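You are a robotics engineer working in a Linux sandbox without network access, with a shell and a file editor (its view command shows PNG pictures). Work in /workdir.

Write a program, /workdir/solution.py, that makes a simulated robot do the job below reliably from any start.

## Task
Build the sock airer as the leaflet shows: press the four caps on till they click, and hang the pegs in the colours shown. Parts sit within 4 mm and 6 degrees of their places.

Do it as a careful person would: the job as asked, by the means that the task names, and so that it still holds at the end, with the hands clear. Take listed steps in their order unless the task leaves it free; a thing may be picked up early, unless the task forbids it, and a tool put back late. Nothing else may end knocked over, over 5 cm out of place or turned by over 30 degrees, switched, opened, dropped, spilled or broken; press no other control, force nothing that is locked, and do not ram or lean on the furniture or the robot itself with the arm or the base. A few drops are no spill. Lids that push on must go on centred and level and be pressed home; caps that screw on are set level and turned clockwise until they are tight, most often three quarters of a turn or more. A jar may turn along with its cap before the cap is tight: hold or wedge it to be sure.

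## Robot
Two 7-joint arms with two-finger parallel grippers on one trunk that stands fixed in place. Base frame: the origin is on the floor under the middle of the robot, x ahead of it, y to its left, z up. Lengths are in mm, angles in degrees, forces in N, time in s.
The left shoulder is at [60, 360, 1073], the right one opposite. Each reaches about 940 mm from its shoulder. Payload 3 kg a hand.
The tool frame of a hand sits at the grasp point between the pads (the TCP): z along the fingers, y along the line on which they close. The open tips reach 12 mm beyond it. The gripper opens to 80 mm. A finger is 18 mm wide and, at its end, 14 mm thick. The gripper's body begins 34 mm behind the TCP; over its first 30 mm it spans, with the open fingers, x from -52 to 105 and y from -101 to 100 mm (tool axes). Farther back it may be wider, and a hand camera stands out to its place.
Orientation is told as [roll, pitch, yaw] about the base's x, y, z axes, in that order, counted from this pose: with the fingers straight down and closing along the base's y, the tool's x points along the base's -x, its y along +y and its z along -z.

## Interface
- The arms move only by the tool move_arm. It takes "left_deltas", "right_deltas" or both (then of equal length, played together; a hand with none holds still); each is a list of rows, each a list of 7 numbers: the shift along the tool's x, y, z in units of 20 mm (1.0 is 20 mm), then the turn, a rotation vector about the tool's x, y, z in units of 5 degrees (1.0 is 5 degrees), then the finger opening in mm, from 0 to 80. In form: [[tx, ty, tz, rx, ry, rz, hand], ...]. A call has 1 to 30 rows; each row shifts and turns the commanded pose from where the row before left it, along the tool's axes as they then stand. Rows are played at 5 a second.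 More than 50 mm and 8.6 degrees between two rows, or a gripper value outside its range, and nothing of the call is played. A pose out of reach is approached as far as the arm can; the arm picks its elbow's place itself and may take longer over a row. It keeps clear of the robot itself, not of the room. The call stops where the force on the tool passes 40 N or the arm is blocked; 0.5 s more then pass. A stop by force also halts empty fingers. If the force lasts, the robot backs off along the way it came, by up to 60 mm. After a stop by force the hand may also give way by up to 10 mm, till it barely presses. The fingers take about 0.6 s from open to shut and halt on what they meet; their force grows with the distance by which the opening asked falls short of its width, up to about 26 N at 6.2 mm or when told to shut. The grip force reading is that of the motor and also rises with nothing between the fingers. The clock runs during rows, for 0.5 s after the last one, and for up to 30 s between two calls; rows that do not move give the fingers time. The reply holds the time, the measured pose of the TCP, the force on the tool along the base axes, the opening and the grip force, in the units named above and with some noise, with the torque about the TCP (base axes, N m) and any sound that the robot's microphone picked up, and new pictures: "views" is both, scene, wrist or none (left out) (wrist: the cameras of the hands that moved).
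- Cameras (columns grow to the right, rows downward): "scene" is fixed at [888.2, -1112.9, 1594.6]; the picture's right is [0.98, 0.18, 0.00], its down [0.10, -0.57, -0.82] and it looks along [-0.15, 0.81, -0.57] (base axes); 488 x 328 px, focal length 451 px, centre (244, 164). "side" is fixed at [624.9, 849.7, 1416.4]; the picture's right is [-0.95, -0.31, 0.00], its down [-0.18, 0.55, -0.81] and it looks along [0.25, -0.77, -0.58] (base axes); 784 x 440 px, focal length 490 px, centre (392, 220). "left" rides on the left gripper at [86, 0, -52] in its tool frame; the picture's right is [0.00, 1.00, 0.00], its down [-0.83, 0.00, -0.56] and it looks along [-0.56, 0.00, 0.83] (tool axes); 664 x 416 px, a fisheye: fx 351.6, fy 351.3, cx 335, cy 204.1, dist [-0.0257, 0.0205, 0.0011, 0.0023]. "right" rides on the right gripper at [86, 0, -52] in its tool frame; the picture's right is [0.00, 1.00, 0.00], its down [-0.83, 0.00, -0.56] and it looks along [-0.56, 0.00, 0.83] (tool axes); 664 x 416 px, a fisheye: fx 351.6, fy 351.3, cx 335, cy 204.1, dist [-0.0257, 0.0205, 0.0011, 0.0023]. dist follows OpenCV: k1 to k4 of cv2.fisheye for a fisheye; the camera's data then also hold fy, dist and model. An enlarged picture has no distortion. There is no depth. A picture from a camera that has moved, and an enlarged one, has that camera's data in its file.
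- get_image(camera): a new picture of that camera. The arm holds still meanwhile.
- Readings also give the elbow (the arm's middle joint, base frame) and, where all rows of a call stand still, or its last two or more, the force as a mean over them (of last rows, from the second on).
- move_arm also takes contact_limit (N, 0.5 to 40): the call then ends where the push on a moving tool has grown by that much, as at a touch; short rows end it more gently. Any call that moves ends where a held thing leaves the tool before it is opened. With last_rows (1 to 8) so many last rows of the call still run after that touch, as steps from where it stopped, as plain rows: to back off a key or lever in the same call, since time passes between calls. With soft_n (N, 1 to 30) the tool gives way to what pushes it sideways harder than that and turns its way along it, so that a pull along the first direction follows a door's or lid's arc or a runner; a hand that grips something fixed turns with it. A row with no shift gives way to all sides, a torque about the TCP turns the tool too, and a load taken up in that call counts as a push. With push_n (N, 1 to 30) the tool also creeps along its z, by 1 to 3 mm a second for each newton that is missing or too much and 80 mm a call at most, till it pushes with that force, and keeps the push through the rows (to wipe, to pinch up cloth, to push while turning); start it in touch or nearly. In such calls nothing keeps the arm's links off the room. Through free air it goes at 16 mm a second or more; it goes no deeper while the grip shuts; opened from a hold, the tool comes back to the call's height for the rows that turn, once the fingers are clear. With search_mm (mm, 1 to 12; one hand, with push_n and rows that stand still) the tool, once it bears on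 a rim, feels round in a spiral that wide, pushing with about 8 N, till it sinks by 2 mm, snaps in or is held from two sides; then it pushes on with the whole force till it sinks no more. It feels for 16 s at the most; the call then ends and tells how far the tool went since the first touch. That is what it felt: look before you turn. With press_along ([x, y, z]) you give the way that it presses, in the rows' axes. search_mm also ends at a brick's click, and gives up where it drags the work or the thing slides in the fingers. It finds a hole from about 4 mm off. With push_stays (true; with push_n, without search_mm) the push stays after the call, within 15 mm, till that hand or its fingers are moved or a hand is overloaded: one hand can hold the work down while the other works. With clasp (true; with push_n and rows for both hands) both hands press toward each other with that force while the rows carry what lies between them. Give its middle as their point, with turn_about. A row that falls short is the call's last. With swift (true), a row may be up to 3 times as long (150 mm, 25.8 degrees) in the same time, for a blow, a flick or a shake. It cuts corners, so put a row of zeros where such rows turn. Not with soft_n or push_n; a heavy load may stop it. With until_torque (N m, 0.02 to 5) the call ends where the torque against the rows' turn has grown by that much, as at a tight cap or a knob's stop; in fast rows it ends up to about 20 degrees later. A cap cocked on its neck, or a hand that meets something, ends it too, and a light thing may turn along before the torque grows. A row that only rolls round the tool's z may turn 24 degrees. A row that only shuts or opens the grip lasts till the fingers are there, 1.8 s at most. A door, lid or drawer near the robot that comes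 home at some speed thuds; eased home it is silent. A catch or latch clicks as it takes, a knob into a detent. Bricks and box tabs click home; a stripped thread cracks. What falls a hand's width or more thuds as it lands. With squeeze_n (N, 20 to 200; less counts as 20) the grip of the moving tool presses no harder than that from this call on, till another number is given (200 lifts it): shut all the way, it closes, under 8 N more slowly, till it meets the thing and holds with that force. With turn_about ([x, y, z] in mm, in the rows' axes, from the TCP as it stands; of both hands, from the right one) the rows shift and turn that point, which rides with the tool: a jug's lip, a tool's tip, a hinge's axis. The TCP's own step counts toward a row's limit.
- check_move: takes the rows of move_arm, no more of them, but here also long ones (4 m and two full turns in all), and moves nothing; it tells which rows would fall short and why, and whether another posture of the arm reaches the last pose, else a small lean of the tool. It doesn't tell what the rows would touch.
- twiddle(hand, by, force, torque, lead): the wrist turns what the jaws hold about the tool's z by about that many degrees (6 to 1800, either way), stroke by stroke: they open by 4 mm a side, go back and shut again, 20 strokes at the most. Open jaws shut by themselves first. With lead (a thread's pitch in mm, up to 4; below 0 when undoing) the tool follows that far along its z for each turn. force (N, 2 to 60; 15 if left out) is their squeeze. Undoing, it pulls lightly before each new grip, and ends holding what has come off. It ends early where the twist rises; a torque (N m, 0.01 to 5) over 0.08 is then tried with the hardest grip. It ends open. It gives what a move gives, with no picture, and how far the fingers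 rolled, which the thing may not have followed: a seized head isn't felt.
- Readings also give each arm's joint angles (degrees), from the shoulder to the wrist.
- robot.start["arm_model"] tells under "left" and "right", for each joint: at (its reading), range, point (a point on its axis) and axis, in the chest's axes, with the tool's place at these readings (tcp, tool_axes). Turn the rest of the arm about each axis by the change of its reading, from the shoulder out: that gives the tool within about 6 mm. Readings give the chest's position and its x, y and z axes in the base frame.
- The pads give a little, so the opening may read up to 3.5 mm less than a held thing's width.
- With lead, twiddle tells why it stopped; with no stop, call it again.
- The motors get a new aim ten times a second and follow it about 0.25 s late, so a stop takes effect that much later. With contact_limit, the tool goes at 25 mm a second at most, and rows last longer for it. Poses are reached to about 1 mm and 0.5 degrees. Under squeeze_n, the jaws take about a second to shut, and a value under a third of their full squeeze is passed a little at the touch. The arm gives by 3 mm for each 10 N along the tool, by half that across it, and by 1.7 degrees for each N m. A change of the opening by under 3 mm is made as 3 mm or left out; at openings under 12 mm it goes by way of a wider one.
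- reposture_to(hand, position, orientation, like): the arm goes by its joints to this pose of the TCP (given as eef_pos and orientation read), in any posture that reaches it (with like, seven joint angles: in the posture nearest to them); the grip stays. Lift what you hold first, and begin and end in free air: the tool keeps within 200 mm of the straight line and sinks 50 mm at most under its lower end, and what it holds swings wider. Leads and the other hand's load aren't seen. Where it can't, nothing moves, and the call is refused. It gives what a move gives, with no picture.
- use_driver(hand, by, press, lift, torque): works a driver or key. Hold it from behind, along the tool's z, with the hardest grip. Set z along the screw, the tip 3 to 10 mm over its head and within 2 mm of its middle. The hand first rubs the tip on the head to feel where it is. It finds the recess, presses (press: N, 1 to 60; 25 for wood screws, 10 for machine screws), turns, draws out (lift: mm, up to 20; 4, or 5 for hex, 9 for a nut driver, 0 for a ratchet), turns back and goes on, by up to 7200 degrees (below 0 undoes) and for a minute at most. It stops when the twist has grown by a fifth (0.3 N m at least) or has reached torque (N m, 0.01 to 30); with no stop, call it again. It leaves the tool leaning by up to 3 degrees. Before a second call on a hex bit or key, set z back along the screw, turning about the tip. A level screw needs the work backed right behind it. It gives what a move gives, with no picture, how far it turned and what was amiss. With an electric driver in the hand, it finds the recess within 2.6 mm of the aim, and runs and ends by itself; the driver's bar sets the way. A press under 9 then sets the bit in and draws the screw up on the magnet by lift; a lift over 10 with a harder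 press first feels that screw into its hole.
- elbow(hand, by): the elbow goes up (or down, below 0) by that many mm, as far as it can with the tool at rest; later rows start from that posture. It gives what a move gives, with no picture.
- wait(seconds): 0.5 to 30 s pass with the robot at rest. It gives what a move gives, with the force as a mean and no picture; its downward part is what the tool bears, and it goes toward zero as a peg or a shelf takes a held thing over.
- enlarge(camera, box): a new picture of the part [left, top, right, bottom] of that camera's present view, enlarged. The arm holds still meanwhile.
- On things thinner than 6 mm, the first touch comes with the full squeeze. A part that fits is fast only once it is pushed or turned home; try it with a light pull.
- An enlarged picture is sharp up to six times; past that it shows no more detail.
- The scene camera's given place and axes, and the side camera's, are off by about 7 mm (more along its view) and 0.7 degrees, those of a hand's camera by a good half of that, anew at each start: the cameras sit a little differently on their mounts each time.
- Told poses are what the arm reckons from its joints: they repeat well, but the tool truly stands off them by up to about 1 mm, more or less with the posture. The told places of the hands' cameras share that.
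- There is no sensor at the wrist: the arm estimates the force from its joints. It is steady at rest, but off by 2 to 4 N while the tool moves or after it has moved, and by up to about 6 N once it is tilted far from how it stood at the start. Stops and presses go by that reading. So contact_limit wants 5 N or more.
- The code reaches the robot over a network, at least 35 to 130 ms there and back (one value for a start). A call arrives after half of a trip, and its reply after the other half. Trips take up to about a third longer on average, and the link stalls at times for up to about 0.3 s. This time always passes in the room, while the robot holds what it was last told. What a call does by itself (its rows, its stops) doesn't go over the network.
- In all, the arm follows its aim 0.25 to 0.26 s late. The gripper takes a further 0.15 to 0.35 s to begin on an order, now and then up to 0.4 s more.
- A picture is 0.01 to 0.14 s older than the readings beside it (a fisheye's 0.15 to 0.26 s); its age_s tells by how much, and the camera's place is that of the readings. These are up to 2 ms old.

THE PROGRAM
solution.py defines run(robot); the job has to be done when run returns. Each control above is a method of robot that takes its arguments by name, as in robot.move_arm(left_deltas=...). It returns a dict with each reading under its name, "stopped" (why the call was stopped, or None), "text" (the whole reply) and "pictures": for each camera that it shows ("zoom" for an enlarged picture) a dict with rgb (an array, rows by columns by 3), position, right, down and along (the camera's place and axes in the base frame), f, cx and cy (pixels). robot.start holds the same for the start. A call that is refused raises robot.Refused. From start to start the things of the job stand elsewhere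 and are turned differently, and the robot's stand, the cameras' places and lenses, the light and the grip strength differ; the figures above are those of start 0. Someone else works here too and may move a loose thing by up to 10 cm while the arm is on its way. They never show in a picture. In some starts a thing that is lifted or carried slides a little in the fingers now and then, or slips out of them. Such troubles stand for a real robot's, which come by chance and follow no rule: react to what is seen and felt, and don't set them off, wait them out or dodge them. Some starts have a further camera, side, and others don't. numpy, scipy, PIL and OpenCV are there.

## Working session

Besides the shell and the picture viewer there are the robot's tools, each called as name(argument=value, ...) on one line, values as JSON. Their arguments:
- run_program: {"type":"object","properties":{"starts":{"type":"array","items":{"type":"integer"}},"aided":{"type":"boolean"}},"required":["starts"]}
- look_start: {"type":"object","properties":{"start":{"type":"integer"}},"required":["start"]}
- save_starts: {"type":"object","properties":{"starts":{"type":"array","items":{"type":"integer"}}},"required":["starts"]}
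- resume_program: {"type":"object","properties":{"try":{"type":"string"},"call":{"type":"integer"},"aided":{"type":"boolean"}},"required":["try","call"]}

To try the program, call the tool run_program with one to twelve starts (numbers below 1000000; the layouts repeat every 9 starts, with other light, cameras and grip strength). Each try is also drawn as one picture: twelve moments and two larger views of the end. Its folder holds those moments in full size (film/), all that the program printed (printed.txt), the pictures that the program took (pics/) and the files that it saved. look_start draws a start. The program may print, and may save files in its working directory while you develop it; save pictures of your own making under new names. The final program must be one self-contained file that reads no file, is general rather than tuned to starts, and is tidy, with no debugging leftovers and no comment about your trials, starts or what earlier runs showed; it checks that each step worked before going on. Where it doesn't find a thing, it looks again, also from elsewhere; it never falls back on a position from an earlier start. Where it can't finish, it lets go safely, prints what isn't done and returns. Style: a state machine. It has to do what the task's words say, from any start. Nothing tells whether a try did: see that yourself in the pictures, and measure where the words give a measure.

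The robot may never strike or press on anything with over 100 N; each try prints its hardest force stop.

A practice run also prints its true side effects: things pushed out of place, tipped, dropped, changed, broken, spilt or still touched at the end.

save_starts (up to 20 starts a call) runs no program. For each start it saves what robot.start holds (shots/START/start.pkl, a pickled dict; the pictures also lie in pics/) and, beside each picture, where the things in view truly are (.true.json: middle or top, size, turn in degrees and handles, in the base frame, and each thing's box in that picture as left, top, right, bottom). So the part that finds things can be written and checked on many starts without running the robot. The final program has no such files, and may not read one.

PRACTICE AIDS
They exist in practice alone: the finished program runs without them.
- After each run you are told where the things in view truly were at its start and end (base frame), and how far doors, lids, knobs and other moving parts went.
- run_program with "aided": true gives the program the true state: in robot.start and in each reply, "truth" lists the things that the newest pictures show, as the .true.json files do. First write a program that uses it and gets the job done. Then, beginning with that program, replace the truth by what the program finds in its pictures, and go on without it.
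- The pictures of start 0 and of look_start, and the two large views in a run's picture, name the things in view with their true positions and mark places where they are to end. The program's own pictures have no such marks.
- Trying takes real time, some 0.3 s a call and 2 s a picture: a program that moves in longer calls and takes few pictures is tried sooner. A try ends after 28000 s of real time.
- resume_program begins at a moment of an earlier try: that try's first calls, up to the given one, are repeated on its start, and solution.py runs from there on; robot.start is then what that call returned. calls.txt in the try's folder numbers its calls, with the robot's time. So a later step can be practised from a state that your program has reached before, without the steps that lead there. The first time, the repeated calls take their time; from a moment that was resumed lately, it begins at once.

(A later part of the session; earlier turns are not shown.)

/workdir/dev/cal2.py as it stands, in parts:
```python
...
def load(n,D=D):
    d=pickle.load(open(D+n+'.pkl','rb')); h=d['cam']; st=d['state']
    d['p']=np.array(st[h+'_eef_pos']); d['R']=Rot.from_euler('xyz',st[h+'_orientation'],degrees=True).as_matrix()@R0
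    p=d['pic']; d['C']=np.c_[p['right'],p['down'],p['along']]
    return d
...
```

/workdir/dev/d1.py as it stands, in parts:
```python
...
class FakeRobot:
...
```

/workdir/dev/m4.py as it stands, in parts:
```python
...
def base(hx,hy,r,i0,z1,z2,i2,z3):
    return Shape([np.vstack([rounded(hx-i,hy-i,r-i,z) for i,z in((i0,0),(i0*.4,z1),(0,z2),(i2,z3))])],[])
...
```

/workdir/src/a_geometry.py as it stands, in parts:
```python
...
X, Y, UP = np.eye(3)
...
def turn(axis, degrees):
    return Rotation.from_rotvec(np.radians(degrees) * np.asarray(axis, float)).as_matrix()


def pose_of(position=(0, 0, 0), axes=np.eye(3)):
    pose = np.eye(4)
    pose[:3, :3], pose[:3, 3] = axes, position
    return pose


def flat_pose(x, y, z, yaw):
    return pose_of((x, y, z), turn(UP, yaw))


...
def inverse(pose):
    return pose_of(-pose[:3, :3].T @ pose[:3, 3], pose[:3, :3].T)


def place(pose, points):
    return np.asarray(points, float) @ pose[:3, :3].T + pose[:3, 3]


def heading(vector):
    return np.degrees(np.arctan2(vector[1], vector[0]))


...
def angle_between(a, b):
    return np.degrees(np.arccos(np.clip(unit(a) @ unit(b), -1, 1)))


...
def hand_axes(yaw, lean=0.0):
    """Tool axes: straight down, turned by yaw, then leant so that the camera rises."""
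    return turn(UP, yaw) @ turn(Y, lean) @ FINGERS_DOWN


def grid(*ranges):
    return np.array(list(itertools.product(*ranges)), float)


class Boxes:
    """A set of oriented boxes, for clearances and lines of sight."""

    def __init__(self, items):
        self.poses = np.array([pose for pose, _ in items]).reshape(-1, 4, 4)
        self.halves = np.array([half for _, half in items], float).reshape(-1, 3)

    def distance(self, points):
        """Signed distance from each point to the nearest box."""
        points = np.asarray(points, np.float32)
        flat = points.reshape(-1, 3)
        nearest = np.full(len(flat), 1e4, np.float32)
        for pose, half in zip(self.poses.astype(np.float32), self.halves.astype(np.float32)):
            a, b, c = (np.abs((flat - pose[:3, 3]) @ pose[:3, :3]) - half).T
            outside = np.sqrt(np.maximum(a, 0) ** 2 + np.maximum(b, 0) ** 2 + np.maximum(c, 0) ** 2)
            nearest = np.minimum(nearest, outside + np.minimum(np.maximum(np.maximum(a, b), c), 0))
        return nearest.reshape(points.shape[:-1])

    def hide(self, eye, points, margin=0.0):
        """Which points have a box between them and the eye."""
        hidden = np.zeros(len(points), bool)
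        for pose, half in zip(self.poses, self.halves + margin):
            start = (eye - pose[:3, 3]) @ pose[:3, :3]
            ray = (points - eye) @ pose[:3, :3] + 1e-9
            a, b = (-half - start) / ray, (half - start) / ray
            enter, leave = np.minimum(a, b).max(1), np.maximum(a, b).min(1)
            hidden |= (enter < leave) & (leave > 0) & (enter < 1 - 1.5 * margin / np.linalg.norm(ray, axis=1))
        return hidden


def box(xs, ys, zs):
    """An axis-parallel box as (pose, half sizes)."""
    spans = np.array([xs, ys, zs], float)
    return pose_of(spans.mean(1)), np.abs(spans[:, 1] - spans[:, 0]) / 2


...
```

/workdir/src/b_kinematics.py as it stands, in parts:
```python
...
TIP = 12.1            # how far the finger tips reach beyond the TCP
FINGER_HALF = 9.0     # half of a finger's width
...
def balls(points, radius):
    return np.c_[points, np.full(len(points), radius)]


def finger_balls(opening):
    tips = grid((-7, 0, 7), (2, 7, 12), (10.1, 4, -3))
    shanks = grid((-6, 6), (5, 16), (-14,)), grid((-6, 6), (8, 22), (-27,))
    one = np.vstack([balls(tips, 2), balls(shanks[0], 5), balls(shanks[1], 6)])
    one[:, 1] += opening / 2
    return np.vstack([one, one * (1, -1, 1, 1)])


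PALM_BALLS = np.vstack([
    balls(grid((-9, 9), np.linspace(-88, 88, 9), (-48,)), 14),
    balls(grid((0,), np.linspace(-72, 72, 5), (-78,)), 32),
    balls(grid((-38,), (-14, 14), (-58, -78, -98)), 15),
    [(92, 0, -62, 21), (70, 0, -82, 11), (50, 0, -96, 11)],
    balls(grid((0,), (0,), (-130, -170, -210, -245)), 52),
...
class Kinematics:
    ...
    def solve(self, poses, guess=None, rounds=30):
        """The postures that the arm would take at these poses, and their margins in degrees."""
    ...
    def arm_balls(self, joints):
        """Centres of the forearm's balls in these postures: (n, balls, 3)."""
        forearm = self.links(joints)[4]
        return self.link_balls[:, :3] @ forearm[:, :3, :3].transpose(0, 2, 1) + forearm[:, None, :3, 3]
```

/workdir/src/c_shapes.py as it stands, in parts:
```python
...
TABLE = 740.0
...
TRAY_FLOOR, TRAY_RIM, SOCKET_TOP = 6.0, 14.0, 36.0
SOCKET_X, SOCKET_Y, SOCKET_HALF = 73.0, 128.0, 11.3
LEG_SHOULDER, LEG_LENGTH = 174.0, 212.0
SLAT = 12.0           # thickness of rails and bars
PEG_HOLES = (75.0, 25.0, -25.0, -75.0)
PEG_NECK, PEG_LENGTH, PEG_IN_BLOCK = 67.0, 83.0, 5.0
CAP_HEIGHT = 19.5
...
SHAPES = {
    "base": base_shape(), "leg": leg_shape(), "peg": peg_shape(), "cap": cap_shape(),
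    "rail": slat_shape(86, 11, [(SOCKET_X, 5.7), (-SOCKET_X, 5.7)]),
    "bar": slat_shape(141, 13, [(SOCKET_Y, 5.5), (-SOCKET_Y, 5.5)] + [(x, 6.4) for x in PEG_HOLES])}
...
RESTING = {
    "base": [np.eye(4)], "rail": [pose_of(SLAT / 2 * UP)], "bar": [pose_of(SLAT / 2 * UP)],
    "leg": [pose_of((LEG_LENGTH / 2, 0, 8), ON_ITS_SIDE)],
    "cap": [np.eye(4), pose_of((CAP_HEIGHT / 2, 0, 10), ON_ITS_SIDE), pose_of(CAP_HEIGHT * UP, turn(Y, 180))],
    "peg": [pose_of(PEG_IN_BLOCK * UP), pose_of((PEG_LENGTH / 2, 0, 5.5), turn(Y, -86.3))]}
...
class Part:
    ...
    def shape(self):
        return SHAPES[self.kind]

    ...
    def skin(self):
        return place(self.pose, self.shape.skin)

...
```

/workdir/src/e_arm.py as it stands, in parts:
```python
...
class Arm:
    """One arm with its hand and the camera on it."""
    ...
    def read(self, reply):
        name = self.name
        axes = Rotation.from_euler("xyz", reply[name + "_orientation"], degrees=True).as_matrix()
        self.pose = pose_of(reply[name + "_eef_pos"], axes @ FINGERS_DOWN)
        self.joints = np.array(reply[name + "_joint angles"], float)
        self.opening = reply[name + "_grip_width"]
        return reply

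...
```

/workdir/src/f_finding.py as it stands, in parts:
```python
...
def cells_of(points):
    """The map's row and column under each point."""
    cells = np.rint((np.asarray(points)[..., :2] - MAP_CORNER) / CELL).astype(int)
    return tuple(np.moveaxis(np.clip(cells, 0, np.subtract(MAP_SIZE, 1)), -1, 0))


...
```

```bash
cd /workdir; cat > src/g_scene.py <<'EOF'

# --------------------------------------------------------------------------
# What is known about the table, and the leaflet's steps
# --------------------------------------------------------------------------

@dataclass(eq=False)
class Job:
    """One part to be fitted."""
    name: str
    kind: str
    colour: str
    seat: np.ndarray     # where the part belongs, in the base's frame
    on: tuple = ()       # the jobs whose parts carry this one
    part: Part = None    # the part, once it is on
    done: bool = False
    setbacks: int = 0


def leaflet_jobs(peg_colours):
    """The leaflet's steps in order; peg_colours gives each bar's colours from left to right."""
    rows, sides = {"far": SOCKET_X, "near": -SOCKET_X}, {"right": -SOCKET_Y, "left": SOCKET_Y}
    level = TRAY_FLOOR + LEG_SHOULDER
    legs = {(row, side): Job(f"{row} {side} leg", "leg", "white", pose_of((x, y, TRAY_FLOOR)))
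            for side, y in sides.items() for row, x in rows.items()}
    rails = [Job(f"{side} rail", "rail", "grey", pose_of((0, y, level + SLAT / 2)),
                 (legs["far", side], legs["near", side])) for side, y in sides.items()]
    bars = {row: Job(f"{row} bar", "bar", "wood", flat_pose(x, 0, level + 1.5 * SLAT, 90),
                     (legs[row, "left"], legs[row, "right"])) for row, x in rows.items()}
    caps = [Job(f"{row} {side} cap", "cap", "teal", pose_of((x, sides[side], level + 2 * SLAT)), (legs[row, side],))
            for row, x in rows.items() for side in ("left", "right")]
    pegs = [Job(f"{colour} peg {k + 1} of the {row} bar", "peg", colour,
                pose_of((x, y, level + 2 * SLAT - PEG_NECK)), (bars[row],))
            for row, x in rows.items() for k, (y, colour) in enumerate(zip(PEG_HOLES, peg_colours[row]))]
    return [*legs.values(), *rails, *bars.values(), *caps, *pegs]


class Scene:
    def __init__(self):
        self.base, self.site = None, None
        self.loose, self.jobs = [], []
        self.block, self.backdrop = [], []
        self.ground = np.zeros(MAP_SIZE)      # how far each cell is from the table's edge or an unknown thing

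    @property
    def airer(self):
        return [self.base] + [job.part for job in self.jobs if job.part]

    def boxes(self, *without):
        """All that stands on the table."""
        parts = [part for part in self.airer + self.loose if part and part not in without]
        return self.block + self.backdrop + [item for part in parts for item in part.boxes]

    def move_base(self, pose):
        change = pose @ inverse(self.base.pose)
        for part in self.airer:
            part.pose = change @ part.pose

    def goal(self, job, base=None):
        """Where the job's part has to go: as its supports stand, or on a base at that pose."""
        pose = (self.base.pose if base is None else base) @ job.seat
        if base is not None or not job.on or not all(support.part for support in job.on):
            return pose
        if job.kind == "peg":
            return job.on[0].part.pose @ inverse(job.on[0].seat) @ job.seat
        pins = np.array([place(support.part.pose, (LEG_LENGTH - 6) * UP) for support in job.on])
        yaw = heading(pins[0] - pins[1] if len(pins) == 2 else pose[:3, 0])
        return flat_pose(*pins.mean(0)[:2], pose[2, 3], yaw)
EOF
cat > src/h_planning.py <<'EOF'

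# --------------------------------------------------------------------------
# Choosing grasps, ways and viewpoints
# --------------------------------------------------------------------------

TIP_GAP = 1.8        # between the finger tips and what a part rests on
BACK_OFF = 45.0      # the hand comes and goes this far along its fingers
LIFT = {"leg": 35.0, "rail": 30.0, "bar": 30.0, "cap": 30.0, "peg": 42.0}
SINK = {"leg": SOCKET_TOP - TRAY_FLOOR, "rail": LEG_LENGTH - LEG_SHOULDER, "bar": LEG_LENGTH - LEG_SHOULDER - SLAT,
        "cap": LEG_LENGTH - LEG_SHOULDER - 2 * SLAT, "peg": PEG_NECK}
HOVER = 6.0          # a part is lined up this far above the mouth of its seat
UNFIT = -1e3


def tip_reach(lean):
    """How high the TCP must be above a surface when the fingers lean by that much."""
    return TIP * abs(np.cos(np.radians(lean))) + FINGER_HALF * abs(np.sin(np.radians(lean))) + TIP_GAP


@dataclass
class Grasp:
    pose: np.ndarray     # the tool in the part's frame
    cost: float


def leaning(lean, camera_high=True):
    """Tool axes that come down from the +x side, closing along y."""
    return hand_axes(0, lean) if camera_high else hand_axes(180, -lean)


def slat_grasps():
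    return [Grasp(pose_of((offset, 0, tip_reach(lean) - SLAT / 2), hand_axes(0, lean)),
                  0.008 * lean ** 2 + 0.15 * abs(offset) + 2.0 * (lean < 0))
            for lean in (-30, -15, 0, 10, 20, 30, 40) for offset in (-25, 0, 25)]


def leg_grasps():
    return [Grasp(pose_of((tip_reach(90 - lean) - 8, 0, height), leaning(lean, camera_high)),
                  0.04 * abs(height - 100) + 0.03 * abs(lean - 65) + camera_high)
            for lean in (55, 65, 75, 90, 100, 110, 120) for height in (60, 85, 100, 115)
            for camera_high in (False, True)]


def knob_grasps(bottom, top):
    """Grasps on a cap or a peg's head, which may stand, lie or be upside down."""
    grasps = []
    for lean, camera_high in itertools.product((0, 10, 20, 30, 40, 50, 60, 90, 120, 135, 180), (True, False)):
        out = tip_reach(90 - lean) - 10 if 45 <= lean <= 135 else 0
        height = bottom + tip_reach(lean) if lean < 90 else top - tip_reach(lean) if lean > 90 else (bottom + top) / 2
        steep = min(lean, 180 - lean)
        if camera_high or steep:
            grasps.append(Grasp(pose_of((out, 0, height), leaning(lean, camera_high)),
                                0.002 * steep ** 2 + 2.0 * (not camera_high)))
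    return grasps


GRASPS = {"leg": leg_grasps(), "rail": slat_grasps(), "bar": slat_grasps(),
          "cap": knob_grasps(0, CAP_HEIGHT), "peg": knob_grasps(PEG_NECK, PEG_LENGTH)}


def twists(kind, pose):
    """The turns of a part about its own z that change nothing, and leave a way in from its +x side."""
    if kind in ("rail", "bar"):
        angles = (0, 180)
    elif abs(pose[2, 2]) < 0.7:
        angles = (0,)
    else:
        angles = range(0, 360, 90 if kind == "leg" else 15)
    return [pose_of(axes=turn(UP, angle)) for angle in angles]


def spread(tools, points):
    return points @ tools[..., :3, :3].swapaxes(-1, -2) + tools[..., None, :3, 3]


def ball_room(centres, radii, obstacles):
    """The least gap between any of the balls and the obstacles or the table."""
    return (np.minimum(obstacles.distance(centres), centres[..., 2] - TABLE) - radii).min(-1)


def hand_balls(opening, held=None):
    """The hand and what it holds, with some air round the palm."""
    items = [finger_balls(opening), PALM_BALLS + (0, 0, 0, 3)]
    return np.vstack(items if held is None else items + [balls(held, 0)])


def hand_room(tools, opening, obstacles, held=None):
    bulk = hand_balls(opening, held)
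    return ball_room(spread(tools, bulk[:, :3]), bulk[:, 3], obstacles)


def arm_room(arm, joints, obstacles):
    return ball_room(arm.kinematics.arm_balls(joints), arm.kinematics.link_balls[:, 3] + 5, obstacles)


def rate(arm, tools, opening, obstacles, rise):
    """Marks for working at these tool poses (UNFIT where the arm cannot), and the postures there."""
    tools = np.asarray(tools)
    marks, postures = np.full(len(tools), UNFIT), np.zeros((len(tools), 7))
    wrists = spread(tools, np.array([[0, 0, -210.0]]))[:, 0]
    keep = np.flatnonzero((np.linalg.norm(wrists - arm.kinematics.shoulder, axis=1) < 790) & (tools[:, 2, 2] < 0.05))
    keep = keep[hand_room(tools[keep], opening, obstacles) > -0.5]
    if not len(keep):
        return marks, postures
    at = tools[keep]
    eased, above = at.copy(), at.copy()
    eased[:, 2, 3] += 6
    above[:, 2, 3] += rise
    stages = np.stack([at, above, at @ pose_of(-BACK_OFF * UP)])
    joints, margins = arm.kinematics.solve(at)
    more, further = arm.kinematics.solve(stages[1:].reshape(-1, 4, 4), np.tile(joints, (2, 1)), 12)
    margins = np.minimum(margins, further.reshape(2, -1).min(0))
    room = hand_room(np.concatenate([eased[None], stages[1:], (eased + stages[2])[None] / 2]), opening, obstacles).min(0)
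    room = np.minimum(room, arm_room(arm, joints, obstacles))
    good = (margins > 0) & (room > 0.3)
    marks[keep] = np.where(good, 4 * np.sqrt(np.clip(margins, 0, 16)) + 6 * np.sqrt(np.clip(room, 0, 7)), UNFIT)
    postures[keep] = joints
    return marks, postures


def travel(a, b):
    """Roughly how long the arm needs between postures, in seconds."""
    return (np.abs(a - b) / (40, 40, 60, 40, 70, 50, 45)).max(-1)


@dataclass
class Holds:
    """The ways of one arm to hold a part at one pose, by grasp and twist."""
    twists: list
    marks: np.ndarray
    postures: np.ndarray
    openings: np.ndarray

    def best(self):
        return self.marks.max(1)


def holds_at(arm, kind, pose, grasps, obstacles, rise):
    turns = twists(kind, pose)
    tools = pose @ np.array(turns) @ np.array([grasp.pose for grasp in grasps])[:, None]
    width = SHAPES[kind].width
    marks, postures = rate(arm, tools.reshape(-1, 4, 4), width + 12, obstacles, rise)
    openings = np.full(len(marks), width + 12)
    if marks.max() < 27:
        tight, tight_postures = rate(arm, tools.reshape(-1, 4, 4), width + 5, obstacles, rise)
        better = tight - 5 > marks
        marks[better], postures[better], openings[better] = tight[better] - 5, tight_postures[better], width + 5
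    size = tools.shape[:2]
    return Holds(turns, marks.reshape(size), postures.reshape(*size, 7), openings.reshape(size))


@dataclass
class Transfer:
    """A part's way from where it lies to its seat (with a job) or to a spot on the table."""
    mark: float
    arm: Arm
    part: Part
    grasp: np.ndarray
    first_twist: np.ndarray
    last_twist: np.ndarray
    first_opening: float
    last_opening: float
    job: Job = None
    spot: np.ndarray = None


def best_transfer(arm, part, grasps, first, last, costs):
    """The best grasp that suits both ends, or None."""
    marks = first.marks[:, :, None] + last.marks[:, None, :] - np.asarray(costs)[:, None, None]
    marks -= travel(first.postures[:, :, None], last.postures[:, None, :])
    marks -= 0.5 * travel(first.postures, arm.joints)[:, :, None]
    g, a, b = np.unravel_index(np.argmax(marks), marks.shape)
    if marks[g, a, b] < UNFIT / 2:
        return None
    return Transfer(marks[g, a, b], arm, part, grasps[g].pose, first.twists[a], last.twists[b],
                    first.openings[g, a], last.openings[g, b])


def seat_costs(kind, grasps):
    """A leg has to be held so that the camera sees its foot."""
    return [grasp.cost + (1e4 if kind == "leg" and grasp.pose[2, 0] > 0 else 0) for grasp in grasps]


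def top(transfers):
    return max(filter(None, transfers), key=lambda transfer: transfer.mark, default=None)


class Planner:
    def __init__(self, scene, arms):
        self.scene, self.arms = scene, arms

    def picks(self, arm, part):
        obstacles = Boxes(self.scene.boxes(part))
        return holds_at(arm, part.kind, part.pose, GRASPS[part.kind], obstacles, LIFT[part.kind])

    def seats(self, arm, job, base=None):
        obstacles = Boxes(self.scene.boxes() if base is None else [])
        return holds_at(arm, job.kind, self.scene.goal(job, base), GRASPS[job.kind], obstacles,
                        SINK[job.kind] + HOVER + 10)

    def direct(self, job, parts):
        """The best way to bring one of these parts straight to the job's seat."""
        grasps, found = GRASPS[job.kind], []
        for arm in self.arms:
            last = self.seats(arm, job)
            if last.best().max() > UNFIT:
                found += [best_transfer(arm, part, grasps, self.picks(arm, part), last, seat_costs(job.kind, grasps))
                          for part in parts]
        transfer = top(found)
        if transfer:
            transfer.job = job
        return transfer

    def spots(self, part, resting, obstacles, near):
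        """Free places on the table for a part, the roomy and near ones first."""
        yaws = (0,) if part.kind in ("cap", "peg") and abs(resting[2, 2]) > 0.9 else range(0, 360, 30)
        yaws = [yaw for yaw in yaws if yaw < 180 or part.kind not in ("rail", "bar")]
        places = grid(np.arange(630, 880, 35), np.arange(-595, 600, 35), yaws)
        poses = np.array([flat_pose(x, y, TABLE, yaw) @ resting for x, y, yaw in places])
        skins = spread(poses, part.shape.skin[:: 1 + len(part.shape.skin) // 40])
        room = np.minimum(self.scene.ground[cells_of(skins)].min(1), obstacles.distance(skins).min(1))
        costs = np.linalg.norm(places[:, :2] - near[:2], axis=1) / 80 - np.minimum(room, 45) / 6
        order = [k for k in np.argsort(costs) if room[k] > 14]
        return poses[order], costs[order]

    def relay(self, job, parts, keep_out=(), base=None):
        """The best way to lay one of these parts down where it can be taken on to the job's seat."""
        kind, grasps = job.kind, GRASPS[job.kind]
        costs = np.array([grasp.cost for grasp in grasps])
        onward = {arm: self.seats(arm, job, base).best() - seat_costs(kind, grasps) for arm in self.arms}
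        firsts = [(arm, part, self.picks(arm, part)) for arm in self.arms for part in parts]
        firsts.sort(key=lambda item: -(item[2].best() - costs).max())
        for arm, part, first in firsts[:3]:
            for resting in [RESTING[kind][k] for k in ((1,) if kind == "peg" else (0, 1) if kind == "cap" else (0,))]:
                obstacles = Boxes(self.scene.boxes(part) + list(keep_out))
                transfer = self.by_way_of(arm, part, first, resting, obstacles, onward)
                if transfer:
                    return transfer
        return None

    def best_at_spots(self, arm, kind, spots, marks, obstacles):
        """For each spot, the best total of the arm's better grasps, which come with these marks."""
        chosen = [g for g in np.argsort(-marks)[:8] if marks[g] > UNFIT / 2]
        if not chosen:
            return np.full(len(spots), UNFIT)
        turns = np.array(twists(kind, spots[0]))
        tools = spots[:, None, None] @ turns[:: 1 + len(turns) // 8, None] @ np.array([GRASPS[kind][g].pose for g in chosen])
        there, _ = rate(arm, tools.reshape(-1, 4, 4), SHAPES[kind].width + 12, obstacles, LIFT[kind])
        return (there.reshape(tools.shape[:3]) + marks[chosen]).max((1, 2))

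    def by_way_of(self, arm, part, first, resting, obstacles, onward):
        kind, grasps = part.kind, GRASPS[part.kind]
        costs = np.array([grasp.cost for grasp in grasps])
        marks = first.best() - costs
        if marks.max() < UNFIT / 2:
            return None
        spots, spot_costs = self.spots(part, resting, obstacles, part.centre)
        totals = np.full(len(spots), UNFIT)
        perfect = marks.max() + max(later.max() for later in onward.values()) + 60
        for start in range(0, min(len(spots), 600), 50):
            batch = slice(start, start + 50)
            totals[batch] = self.best_at_spots(arm, kind, spots[batch], marks, obstacles)
            if totals[batch].max() > UNFIT / 2:
                totals[batch] += np.max([self.best_at_spots(other, kind, spots[batch], later, obstacles)
                                         for other, later in onward.items()], axis=0)
            if totals.max() > perfect - 2 - start / 25:
                break
        if not len(spots) or totals.max() < UNFIT / 2:
            return None
        spot = spots[np.argmax(totals - spot_costs)]
        transfer = best_transfer(arm, part, grasps, first, holds_at(arm, kind, spot, grasps, obstacles, LIFT[kind]), costs)
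        if transfer:
            transfer.spot = spot
        return transfer
EOF
python3 - <<'EOF'
s=open('/workdir/src/a_geometry.py').read()
s=s.replace('''        nearest = np.full(len(flat), 1e4, np.float32)
        for pose, half in zip(self.poses.astype(np.float32), self.halves.astype(np.float32)):
''','''        nearest = np.full(len(flat), self.FAR, np.float32)
        low, high = flat.min(0, initial=1e9) - self.FAR, flat.max(0, initial=-1e9) + self.FAR
        near = np.all((self.poses[:, :3, 3] + self.spans > low) & (self.poses[:, :3, 3] - self.spans < high), axis=1)
        for pose, half in zip(self.poses[near].astype(np.float32), self.halves[near].astype(np.float32)):
''').replace('''    """A set of oriented boxes, for clearances and lines of sight."""
''','''    """A set of oriented boxes, for clearances and lines of sight."""
    FAR = 110.0
''').replace('''float).reshape(-1, 3)

    def distance''','''float).reshape(-1, 3)
        self.spans = np.einsum("nab,nb->na", np.abs(self.poses[:, :3, :3]), self.halves)

    def distance''').replace('to the nearest box."""','to the nearest box, up to FAR."""')
open('/workdir/src/a_geometry.py','w').write(s)
EOF
cat > dev/p1.py <<'EOF'
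exec(open('d1.py').read().split("if __name__")[0])
st=pickle.load(open('/workdir/shots/0/start.pkl','rb'))
arms=[Arm(FakeRobot(st),h) for h in('left','right')]
COL={'far':('purple','purple','blue','blue'),'near':('red','red','yellow','yellow')}
def lean_of(g): return angle_between(g.pose[:3,2],-UP)
if __name__=='__main__':
  for site in eval(sys.argv[1]):
    S=Scene(); S.base=Part('base','teal',flat_pose(*site[:2],TABLE,site[2])); S.jobs=leaflet_jobs(COL); P=Planner(S,arms); o=[]; t=time.time()
    for j in S.jobs:
        G=GRASPS[j.kind]; w=[]
        for a in arms:
            m=P.seats(a,j).best()-seat_costs(j.kind,G); g=np.argmax(m)
            if m[g]>-100: w.append('%s%d@%d'%(a.name[0],m[g],lean_of(G[g])))
        o.append(j.kind[0]+':'+','.join(w))
        j.part=Part(j.kind,j.colour,S.goal(j))
    print(site,'%.1fs'%(time.time()-t),' '.join(o))
EOF
cd dev; python3 p1.py "[(670,-5,0),(690,-5,0),(710,-5,0),(690,-25,0),(690,15,0),(690,-5,10),(690,-5,-10),(760,-5,0)]"
```

```text
(670, -5, 0) 4.2s l:l30@54,r31@54 l:l31@54,r31@54 l:l31@54,r30@54 l:l31@54,r31@54 r:l31@9,r31@0 r:l31@0,r31@9 b:l28@14,r29@0 b:l31@0,r31@0 c:l31@0,r30@29 c:l30@29,r31@0 c:l31@0,r31@0 c:l31@0,r31@0 p:l31@0,r31@19 p:l31@9,r31@9 p:l31@9,r31@9 p:l31@19,r31@0 p:l31@0,r31@0 p:l31@0,r31@0 p:l31@0,r31@0 p:l31@0,r31@0
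(690, -5, 0) 3.7s l:l30@54,r31@54 l:l31@54,r31@54 l:l31@54,r30@54 l:l31@54,r31@54 r:l28@19,r31@0 r:l31@0,r30@9 b:l27@14,r28@14 b:l31@0,r31@0 c:l31@0,r30@29 c:l30@29,r31@0 c:l31@0,r31@0 c:l31@0,r31@0 p:l31@9,r31@19 p:l31@9,r31@19 p:l31@19,r31@9 p:l30@29,r31@9 p:l31@0,r31@0 p:l31@0,r31@0 p:l31@0,r31@0 p:l31@0,r31@0
(710, -5, 0) 3.5s l:l30@54,r31@54 l:l31@54,r31@54 l:l31@54,r30@54 l:l31@54,r31@54 r:l28@19,r31@0 r:l31@0,r28@19 b:l21@29,r22@29 b:l31@0,r31@0 c:l31@0,r28@39 c:l28@39,r31@0 c:l31@0,r31@0 c:l31@0,r31@0 p:l31@9,r30@29 p:l31@19,r31@19 p:l31@19,r31@19 p:l30@29,r31@9 p:l31@0,r31@0 p:l31@0,r31@0 p:l31@0,r31@0 p:l31@0,r31@0
(690, -25, 0) 3.7s l:l30@54,r31@54 l:l31@54,r31@54 l:l31@54,r30@54 l:l31@54,r31@54 r:l28@19,r31@0 r:l31@0,r31@9 b:l24@14,r28@14 b:l31@0,r31@0 c:l31@0,r30@29 c:l28@39,r31@0 c:l31@0,r31@0 c:l31@0,r31@0 p:l31@9,r31@19 p:l31@9,r31@9 p:l31@19,r31@9 p:l30@29,r31@0 p:l31@0,r31@0 p:l31@0,r31@0 p:l31@0,r31@0 p:l31@0,r31@0
(690, 15, 0) 3.8s l:l30@54,r31@54 l:l31@54,r31@54 l:l31@54,r30@54 l:l31@54,r31@54 r:l31@9,r31@0 r:l31@0,r28@19 b:l28@14,r25@14 b:l31@0,r31@0 c:l31@0,r28@29 c:l30@29,r31@0 c:l31@0,r31@0 c:l31@0,r31@0 p:l31@9,r30@29 p:l31@9,r31@19 p:l31@19,r31@9 p:l31@19,r31@9 p:l31@0,r31@0 p:l31@0,r31@0 p:l31@0,r31@0 p:l31@0,r31@0
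(690, -5, 10) 3.6s l:l30@54,r31@54 l:l31@54,r31@54 l:l31@54,r31@54 l:l31@54,r28@54 r:l26@19,r31@0 r:l31@0,r31@9 b:l28@14,r25@19 b:l31@0,r31@0 c:l31@0,r30@29 c:l28@39,r31@9 c:l31@0,r31@0 c:l31@9,r31@0 p:l31@0,r31@19 p:l31@9,r31@19 p:l31@19,r31@9 p:l30@29,r31@9 p:l31@0,r31@0 p:l31@0,r31@0 p:l31@0,r31@0 p:l31@0,r31@0
(690, -5, -10) 3.7s l:l31@54,r31@54 l:l31@54,r31@54 l:l31@54,r30@54 l:l31@54,r31@54 r:l31@9,r31@0 r:l31@0,r28@19 b:l24@19,r28@14 b:l31@0,r31@0 c:l31@9,r29@29 c:l30@29,r31@0 c:l31@0,r31@9 c:l31@0,r31@0 p:l31@9,r30@19 p:l31@9,r31@19 p:l31@19,r31@9 p:l31@19,r31@0 p:l31@0,r31@0 p:l31@0,r31@0 p:l31@0,r31@0 p:l31@0,r31@0
(760, -5, 0) 2.9s l:r28@54 l:l31@54,r31@54 l:l28@54,r19@65 l:l31@54,r31@54 r:l19@29,r31@0 r:l31@0,r21@19 b: b:l31@0,r31@0 c:l31@19,r23@50 c:l21@50,r31@19 c:l31@0,r31@9 c:l31@9,r31@0 p:l30@19,r27@39 p:l30@29,r28@39 p:l28@39,r30@29 p:l26@50,r31@19 p:l31@0,r31@9 p:l31@0,r31@0 p:l31@0,r31@0 p:l31@9,r31@0
```

```bash
cd /workdir; ls -la . src dev runs; wc -l src/*.py; cat src/a_geometry.py
```

```text
.:
total 72
drwxr-xr-x  9 agent agent  4096 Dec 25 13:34 .
drwxr-xr-x 22 root  root   4096 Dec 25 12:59 ..
drwxr-xr-x  2 agent agent  4096 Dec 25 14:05 dev
drwxr-xr-x  2 agent agent  4096 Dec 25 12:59 pics
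drwxr-xr-x  8 agent agent  4096 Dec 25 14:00 runs
drwxr-xr-x 20 agent agent  4096 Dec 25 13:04 shots
-rw-r--r--  1 agent agent 34792 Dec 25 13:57 solution.py
drwxr-xr-x  2 agent agent  4096 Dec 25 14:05 src
drwxr-xr-x  3 agent agent  4096 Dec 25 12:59 start0
drwxr-xr-x  2 agent agent  4096 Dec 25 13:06 view

dev:
total 116
drwxr-xr-x 2 agent agent 4096 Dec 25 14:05 .
drwxr-xr-x 9 agent agent 4096 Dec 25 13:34 ..
-rw-r--r-- 1 agent agent 3116 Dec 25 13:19 cal1.py
-rw-r--r-- 1 agent agent 3212 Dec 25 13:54 cal2.py
-rw-r--r-- 1 agent agent 1661 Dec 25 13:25 col.py
-rw-r--r-- 1 agent agent 1631 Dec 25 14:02 d1.py
-rw-r--r-- 1 agent agent  936 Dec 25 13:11 e1.py
-rw-r--r-- 1 agent agent  987 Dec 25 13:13 e2.py
-rw-r--r-- 1 agent agent 2114 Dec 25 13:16 e3.py
-rw-r--r-- 1 agent agent 2437 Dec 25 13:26 e4.py
-rw-r--r-- 1 agent agent 1165 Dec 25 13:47 e5.py
-rw-r--r-- 1 agent agent  614 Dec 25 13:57 e6.py
-rw-r--r-- 1 agent agent  176 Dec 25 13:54 e_b.npy
-rw-r--r-- 1 agent agent  176 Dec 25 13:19 e_right0.npy
-rw-r--r-- 1 agent agent  934 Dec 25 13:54 f1.py
-rw-r--r-- 1 agent agent 1463 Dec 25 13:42 f2.py
-rw-r--r-- 1 agent agent  529 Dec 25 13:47 f3.py
-rw-r--r-- 1 agent agent 1343 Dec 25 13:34 kfit.py
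-rw-r--r-- 1 agent agent  294 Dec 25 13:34 ld.py
-rw-r--r-- 1 agent agent 2147 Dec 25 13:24 m1.py
-rw-r--r-- 1 agent agent 1160 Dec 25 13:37 m2.py
-rw-r--r-- 1 agent agent 2055 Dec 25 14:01 m3.py
-rw-r--r-- 1 agent agent 2945 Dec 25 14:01 m4.py
-rw-r--r-- 1 agent agent  504 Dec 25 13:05 mont.py
-rw-r--r-- 1 agent agent  867 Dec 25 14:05 p1.py
-rw-r--r-- 1 agent agent  844 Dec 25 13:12 show.py
-rw-r--r-- 1 agent agent 1436 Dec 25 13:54 vt.py
-rw-r--r-- 1 agent agent 4184 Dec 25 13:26 xlib.py

runs:
total 32
drwxr-xr-x 8 agent agent 4096 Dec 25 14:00 .
drwxr-xr-x 9 agent agent 4096 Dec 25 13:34 ..
drwxr-xr-x 4 agent agent 4096 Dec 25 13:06 002_start0
drwxr-xr-x 4 agent agent 4096 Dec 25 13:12 003_start0
drwxr-xr-x 4 agent agent 4096 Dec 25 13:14 004_start0
drwxr-xr-x 4 agent agent 4096 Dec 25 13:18 005_start0
drwxr-xr-x 4 agent agent 4096 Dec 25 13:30 006_start0
drwxr-xr-x 4 agent agent 4096 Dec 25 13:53 007_start0

src:
total 84
drwxr-xr-x 2 agent agent  4096 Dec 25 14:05 .
drwxr-xr-x 9 agent agent  4096 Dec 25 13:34 ..
-rw-r--r-- 1 agent agent  4727 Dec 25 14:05 a_geometry.py
-rw-r--r-- 1 agent agent  6361 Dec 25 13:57 b_kinematics.py
-rw-r--r-- 1 agent agent  8228 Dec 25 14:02 c_shapes.py
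-rw-r--r-- 1 agent agent 11058 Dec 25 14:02 d_vision.py
-rw-r--r-- 1 agent agent  5993 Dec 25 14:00 e_arm.py
-rw-r--r-- 1 agent agent  5845 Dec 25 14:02 f_finding.py
-rw-r--r-- 1 agent agent  3293 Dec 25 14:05 g_scene.py
-rw-r--r-- 1 agent agent 12553 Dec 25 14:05 h_planning.py
  143 src/a_geometry.py
  123 src/b_kinematics.py
  188 src/c_shapes.py
  218 src/d_vision.py
  137 src/e_arm.py
  116 src/f_finding.py
   67 src/g_scene.py
  274 src/h_planning.py
 1266 total
"""Builds the sock airer that the leaflet shows.

The job runs as a state machine (class Builder).  Lengths are in mm, angles in
degrees, poses are 4 x 4 matrices in the robot's base frame.
"""
import itertools
from dataclasses import dataclass, field
from enum import Enum, auto

import cv2
import numpy as np
from scipy.optimize import linear_sum_assignment
from scipy.spatial.transform import Rotation

# --------------------------------------------------------------------------
# Geometry
# --------------------------------------------------------------------------

X, Y, UP = np.eye(3)
FINGERS_DOWN = np.diag([-1.0, 1.0, -1.0])


class Trouble(Exception):
    """A step did not work out; the state machine looks again and retries."""


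def unit(v):
    v = np.asarray(v, float)
    return v / np.maximum(np.linalg.norm(v, axis=-1, keepdims=True), 1e-9)


def turn(axis, degrees):
    return Rotation.from_rotvec(np.radians(degrees) * np.asarray(axis, float)).as_matrix()


def pose_of(position=(0, 0, 0), axes=np.eye(3)):
    pose = np.eye(4)
    pose[:3, :3], pose[:3, 3] = axes, position
    return pose


def flat_pose(x, y, z, yaw):
    return pose_of((x, y, z), turn(UP, yaw))


def shifted(pose, by):
    return pose_of(pose[:3, 3] + by, pose[:3, :3])


def raised(pose, by):
    return shifted(pose, by * UP)


def inverse(pose):
    return pose_of(-pose[:3, :3].T @ pose[:3, 3], pose[:3, :3].T)


def place(pose, points):
    return np.asarray(points, float) @ pose[:3, :3].T + pose[:3, 3]


def heading(vector):
    return np.degrees(np.arctan2(vector[1], vector[0]))


def direction(degrees):
    return turn(UP, degrees) @ X


def wrapped(degrees, period=360.0):
    return (degrees + period / 2) % period - period / 2


def angle_between(a, b):
    return np.degrees(np.arccos(np.clip(unit(a) @ unit(b), -1, 1)))


def apart(a, b):
    """Distance and angle between two poses."""
    angle = Rotation.from_matrix(a[:3, :3].T @ b[:3, :3]).magnitude()
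    return np.linalg.norm(a[:3, 3] - b[:3, 3]), np.degrees(angle)


def aligning(a, b):
    """The shortest rotation that takes direction a to direction b."""
    axis = np.cross(a, b)
    if np.linalg.norm(axis) < 1e-6:
        axis = np.cross(a, X if abs(unit(a)[0]) < 0.9 else Y)
    return turn(unit(axis), angle_between(a, b))


def hand_axes(yaw, lean=0.0):
    """Tool axes: straight down, turned by yaw, then leant so that the camera rises."""
    return turn(UP, yaw) @ turn(Y, lean) @ FINGERS_DOWN


def grid(*ranges):
    return np.array(list(itertools.product(*ranges)), float)


class Boxes:
    """A set of oriented boxes, for clearances and lines of sight."""
    FAR = 110.0

    def __init__(self, items):
        self.poses = np.array([pose for pose, _ in items]).reshape(-1, 4, 4)
        self.halves = np.array([half for _, half in items], float).reshape(-1, 3)
        self.spans = np.einsum("nab,nb->na", np.abs(self.poses[:, :3, :3]), self.halves)

    def distance(self, points):
        """Signed distance from each point to the nearest box, up to FAR."""
        points = np.asarray(points, np.float32)
        flat = points.reshape(-1, 3)
        nearest = np.full(len(flat), self.FAR, np.float32)
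        low, high = flat.min(0, initial=1e9) - self.FAR, flat.max(0, initial=-1e9) + self.FAR
        near = np.all((self.poses[:, :3, 3] + self.spans > low) & (self.poses[:, :3, 3] - self.spans < high), axis=1)
        for pose, half in zip(self.poses[near].astype(np.float32), self.halves[near].astype(np.float32)):
            a, b, c = (np.abs((flat - pose[:3, 3]) @ pose[:3, :3]) - half).T
            outside = np.sqrt(np.maximum(a, 0) ** 2 + np.maximum(b, 0) ** 2 + np.maximum(c, 0) ** 2)
            nearest = np.minimum(nearest, outside + np.minimum(np.maximum(np.maximum(a, b), c), 0))
        return nearest.reshape(points.shape[:-1])

    def hide(self, eye, points, margin=0.0):
        """Which points have a box between them and the eye."""
        hidden = np.zeros(len(points), bool)
        for pose, half in zip(self.poses, self.halves + margin):
            start = (eye - pose[:3, 3]) @ pose[:3, :3]
            ray = (points - eye) @ pose[:3, :3] + 1e-9
            a, b = (-half - start) / ray, (half - start) / ray
            enter, leave = np.minimum(a, b).max(1), np.maximum(a, b).min(1)
            hidden |= (enter < leave) & (leave > 0) & (enter < 1 - 1.5 * margin / np.linalg.norm(ray, axis=1))
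        return hidden


def box(xs, ys, zs):
    """An axis-parallel box as (pose, half sizes)."""
    spans = np.array([xs, ys, zs], float)
    return pose_of(spans.mean(1)), np.abs(spans[:, 1] - spans[:, 0]) / 2


def placed_boxes(pose, items):
    return [(pose @ local, half) for local, half in items]
```

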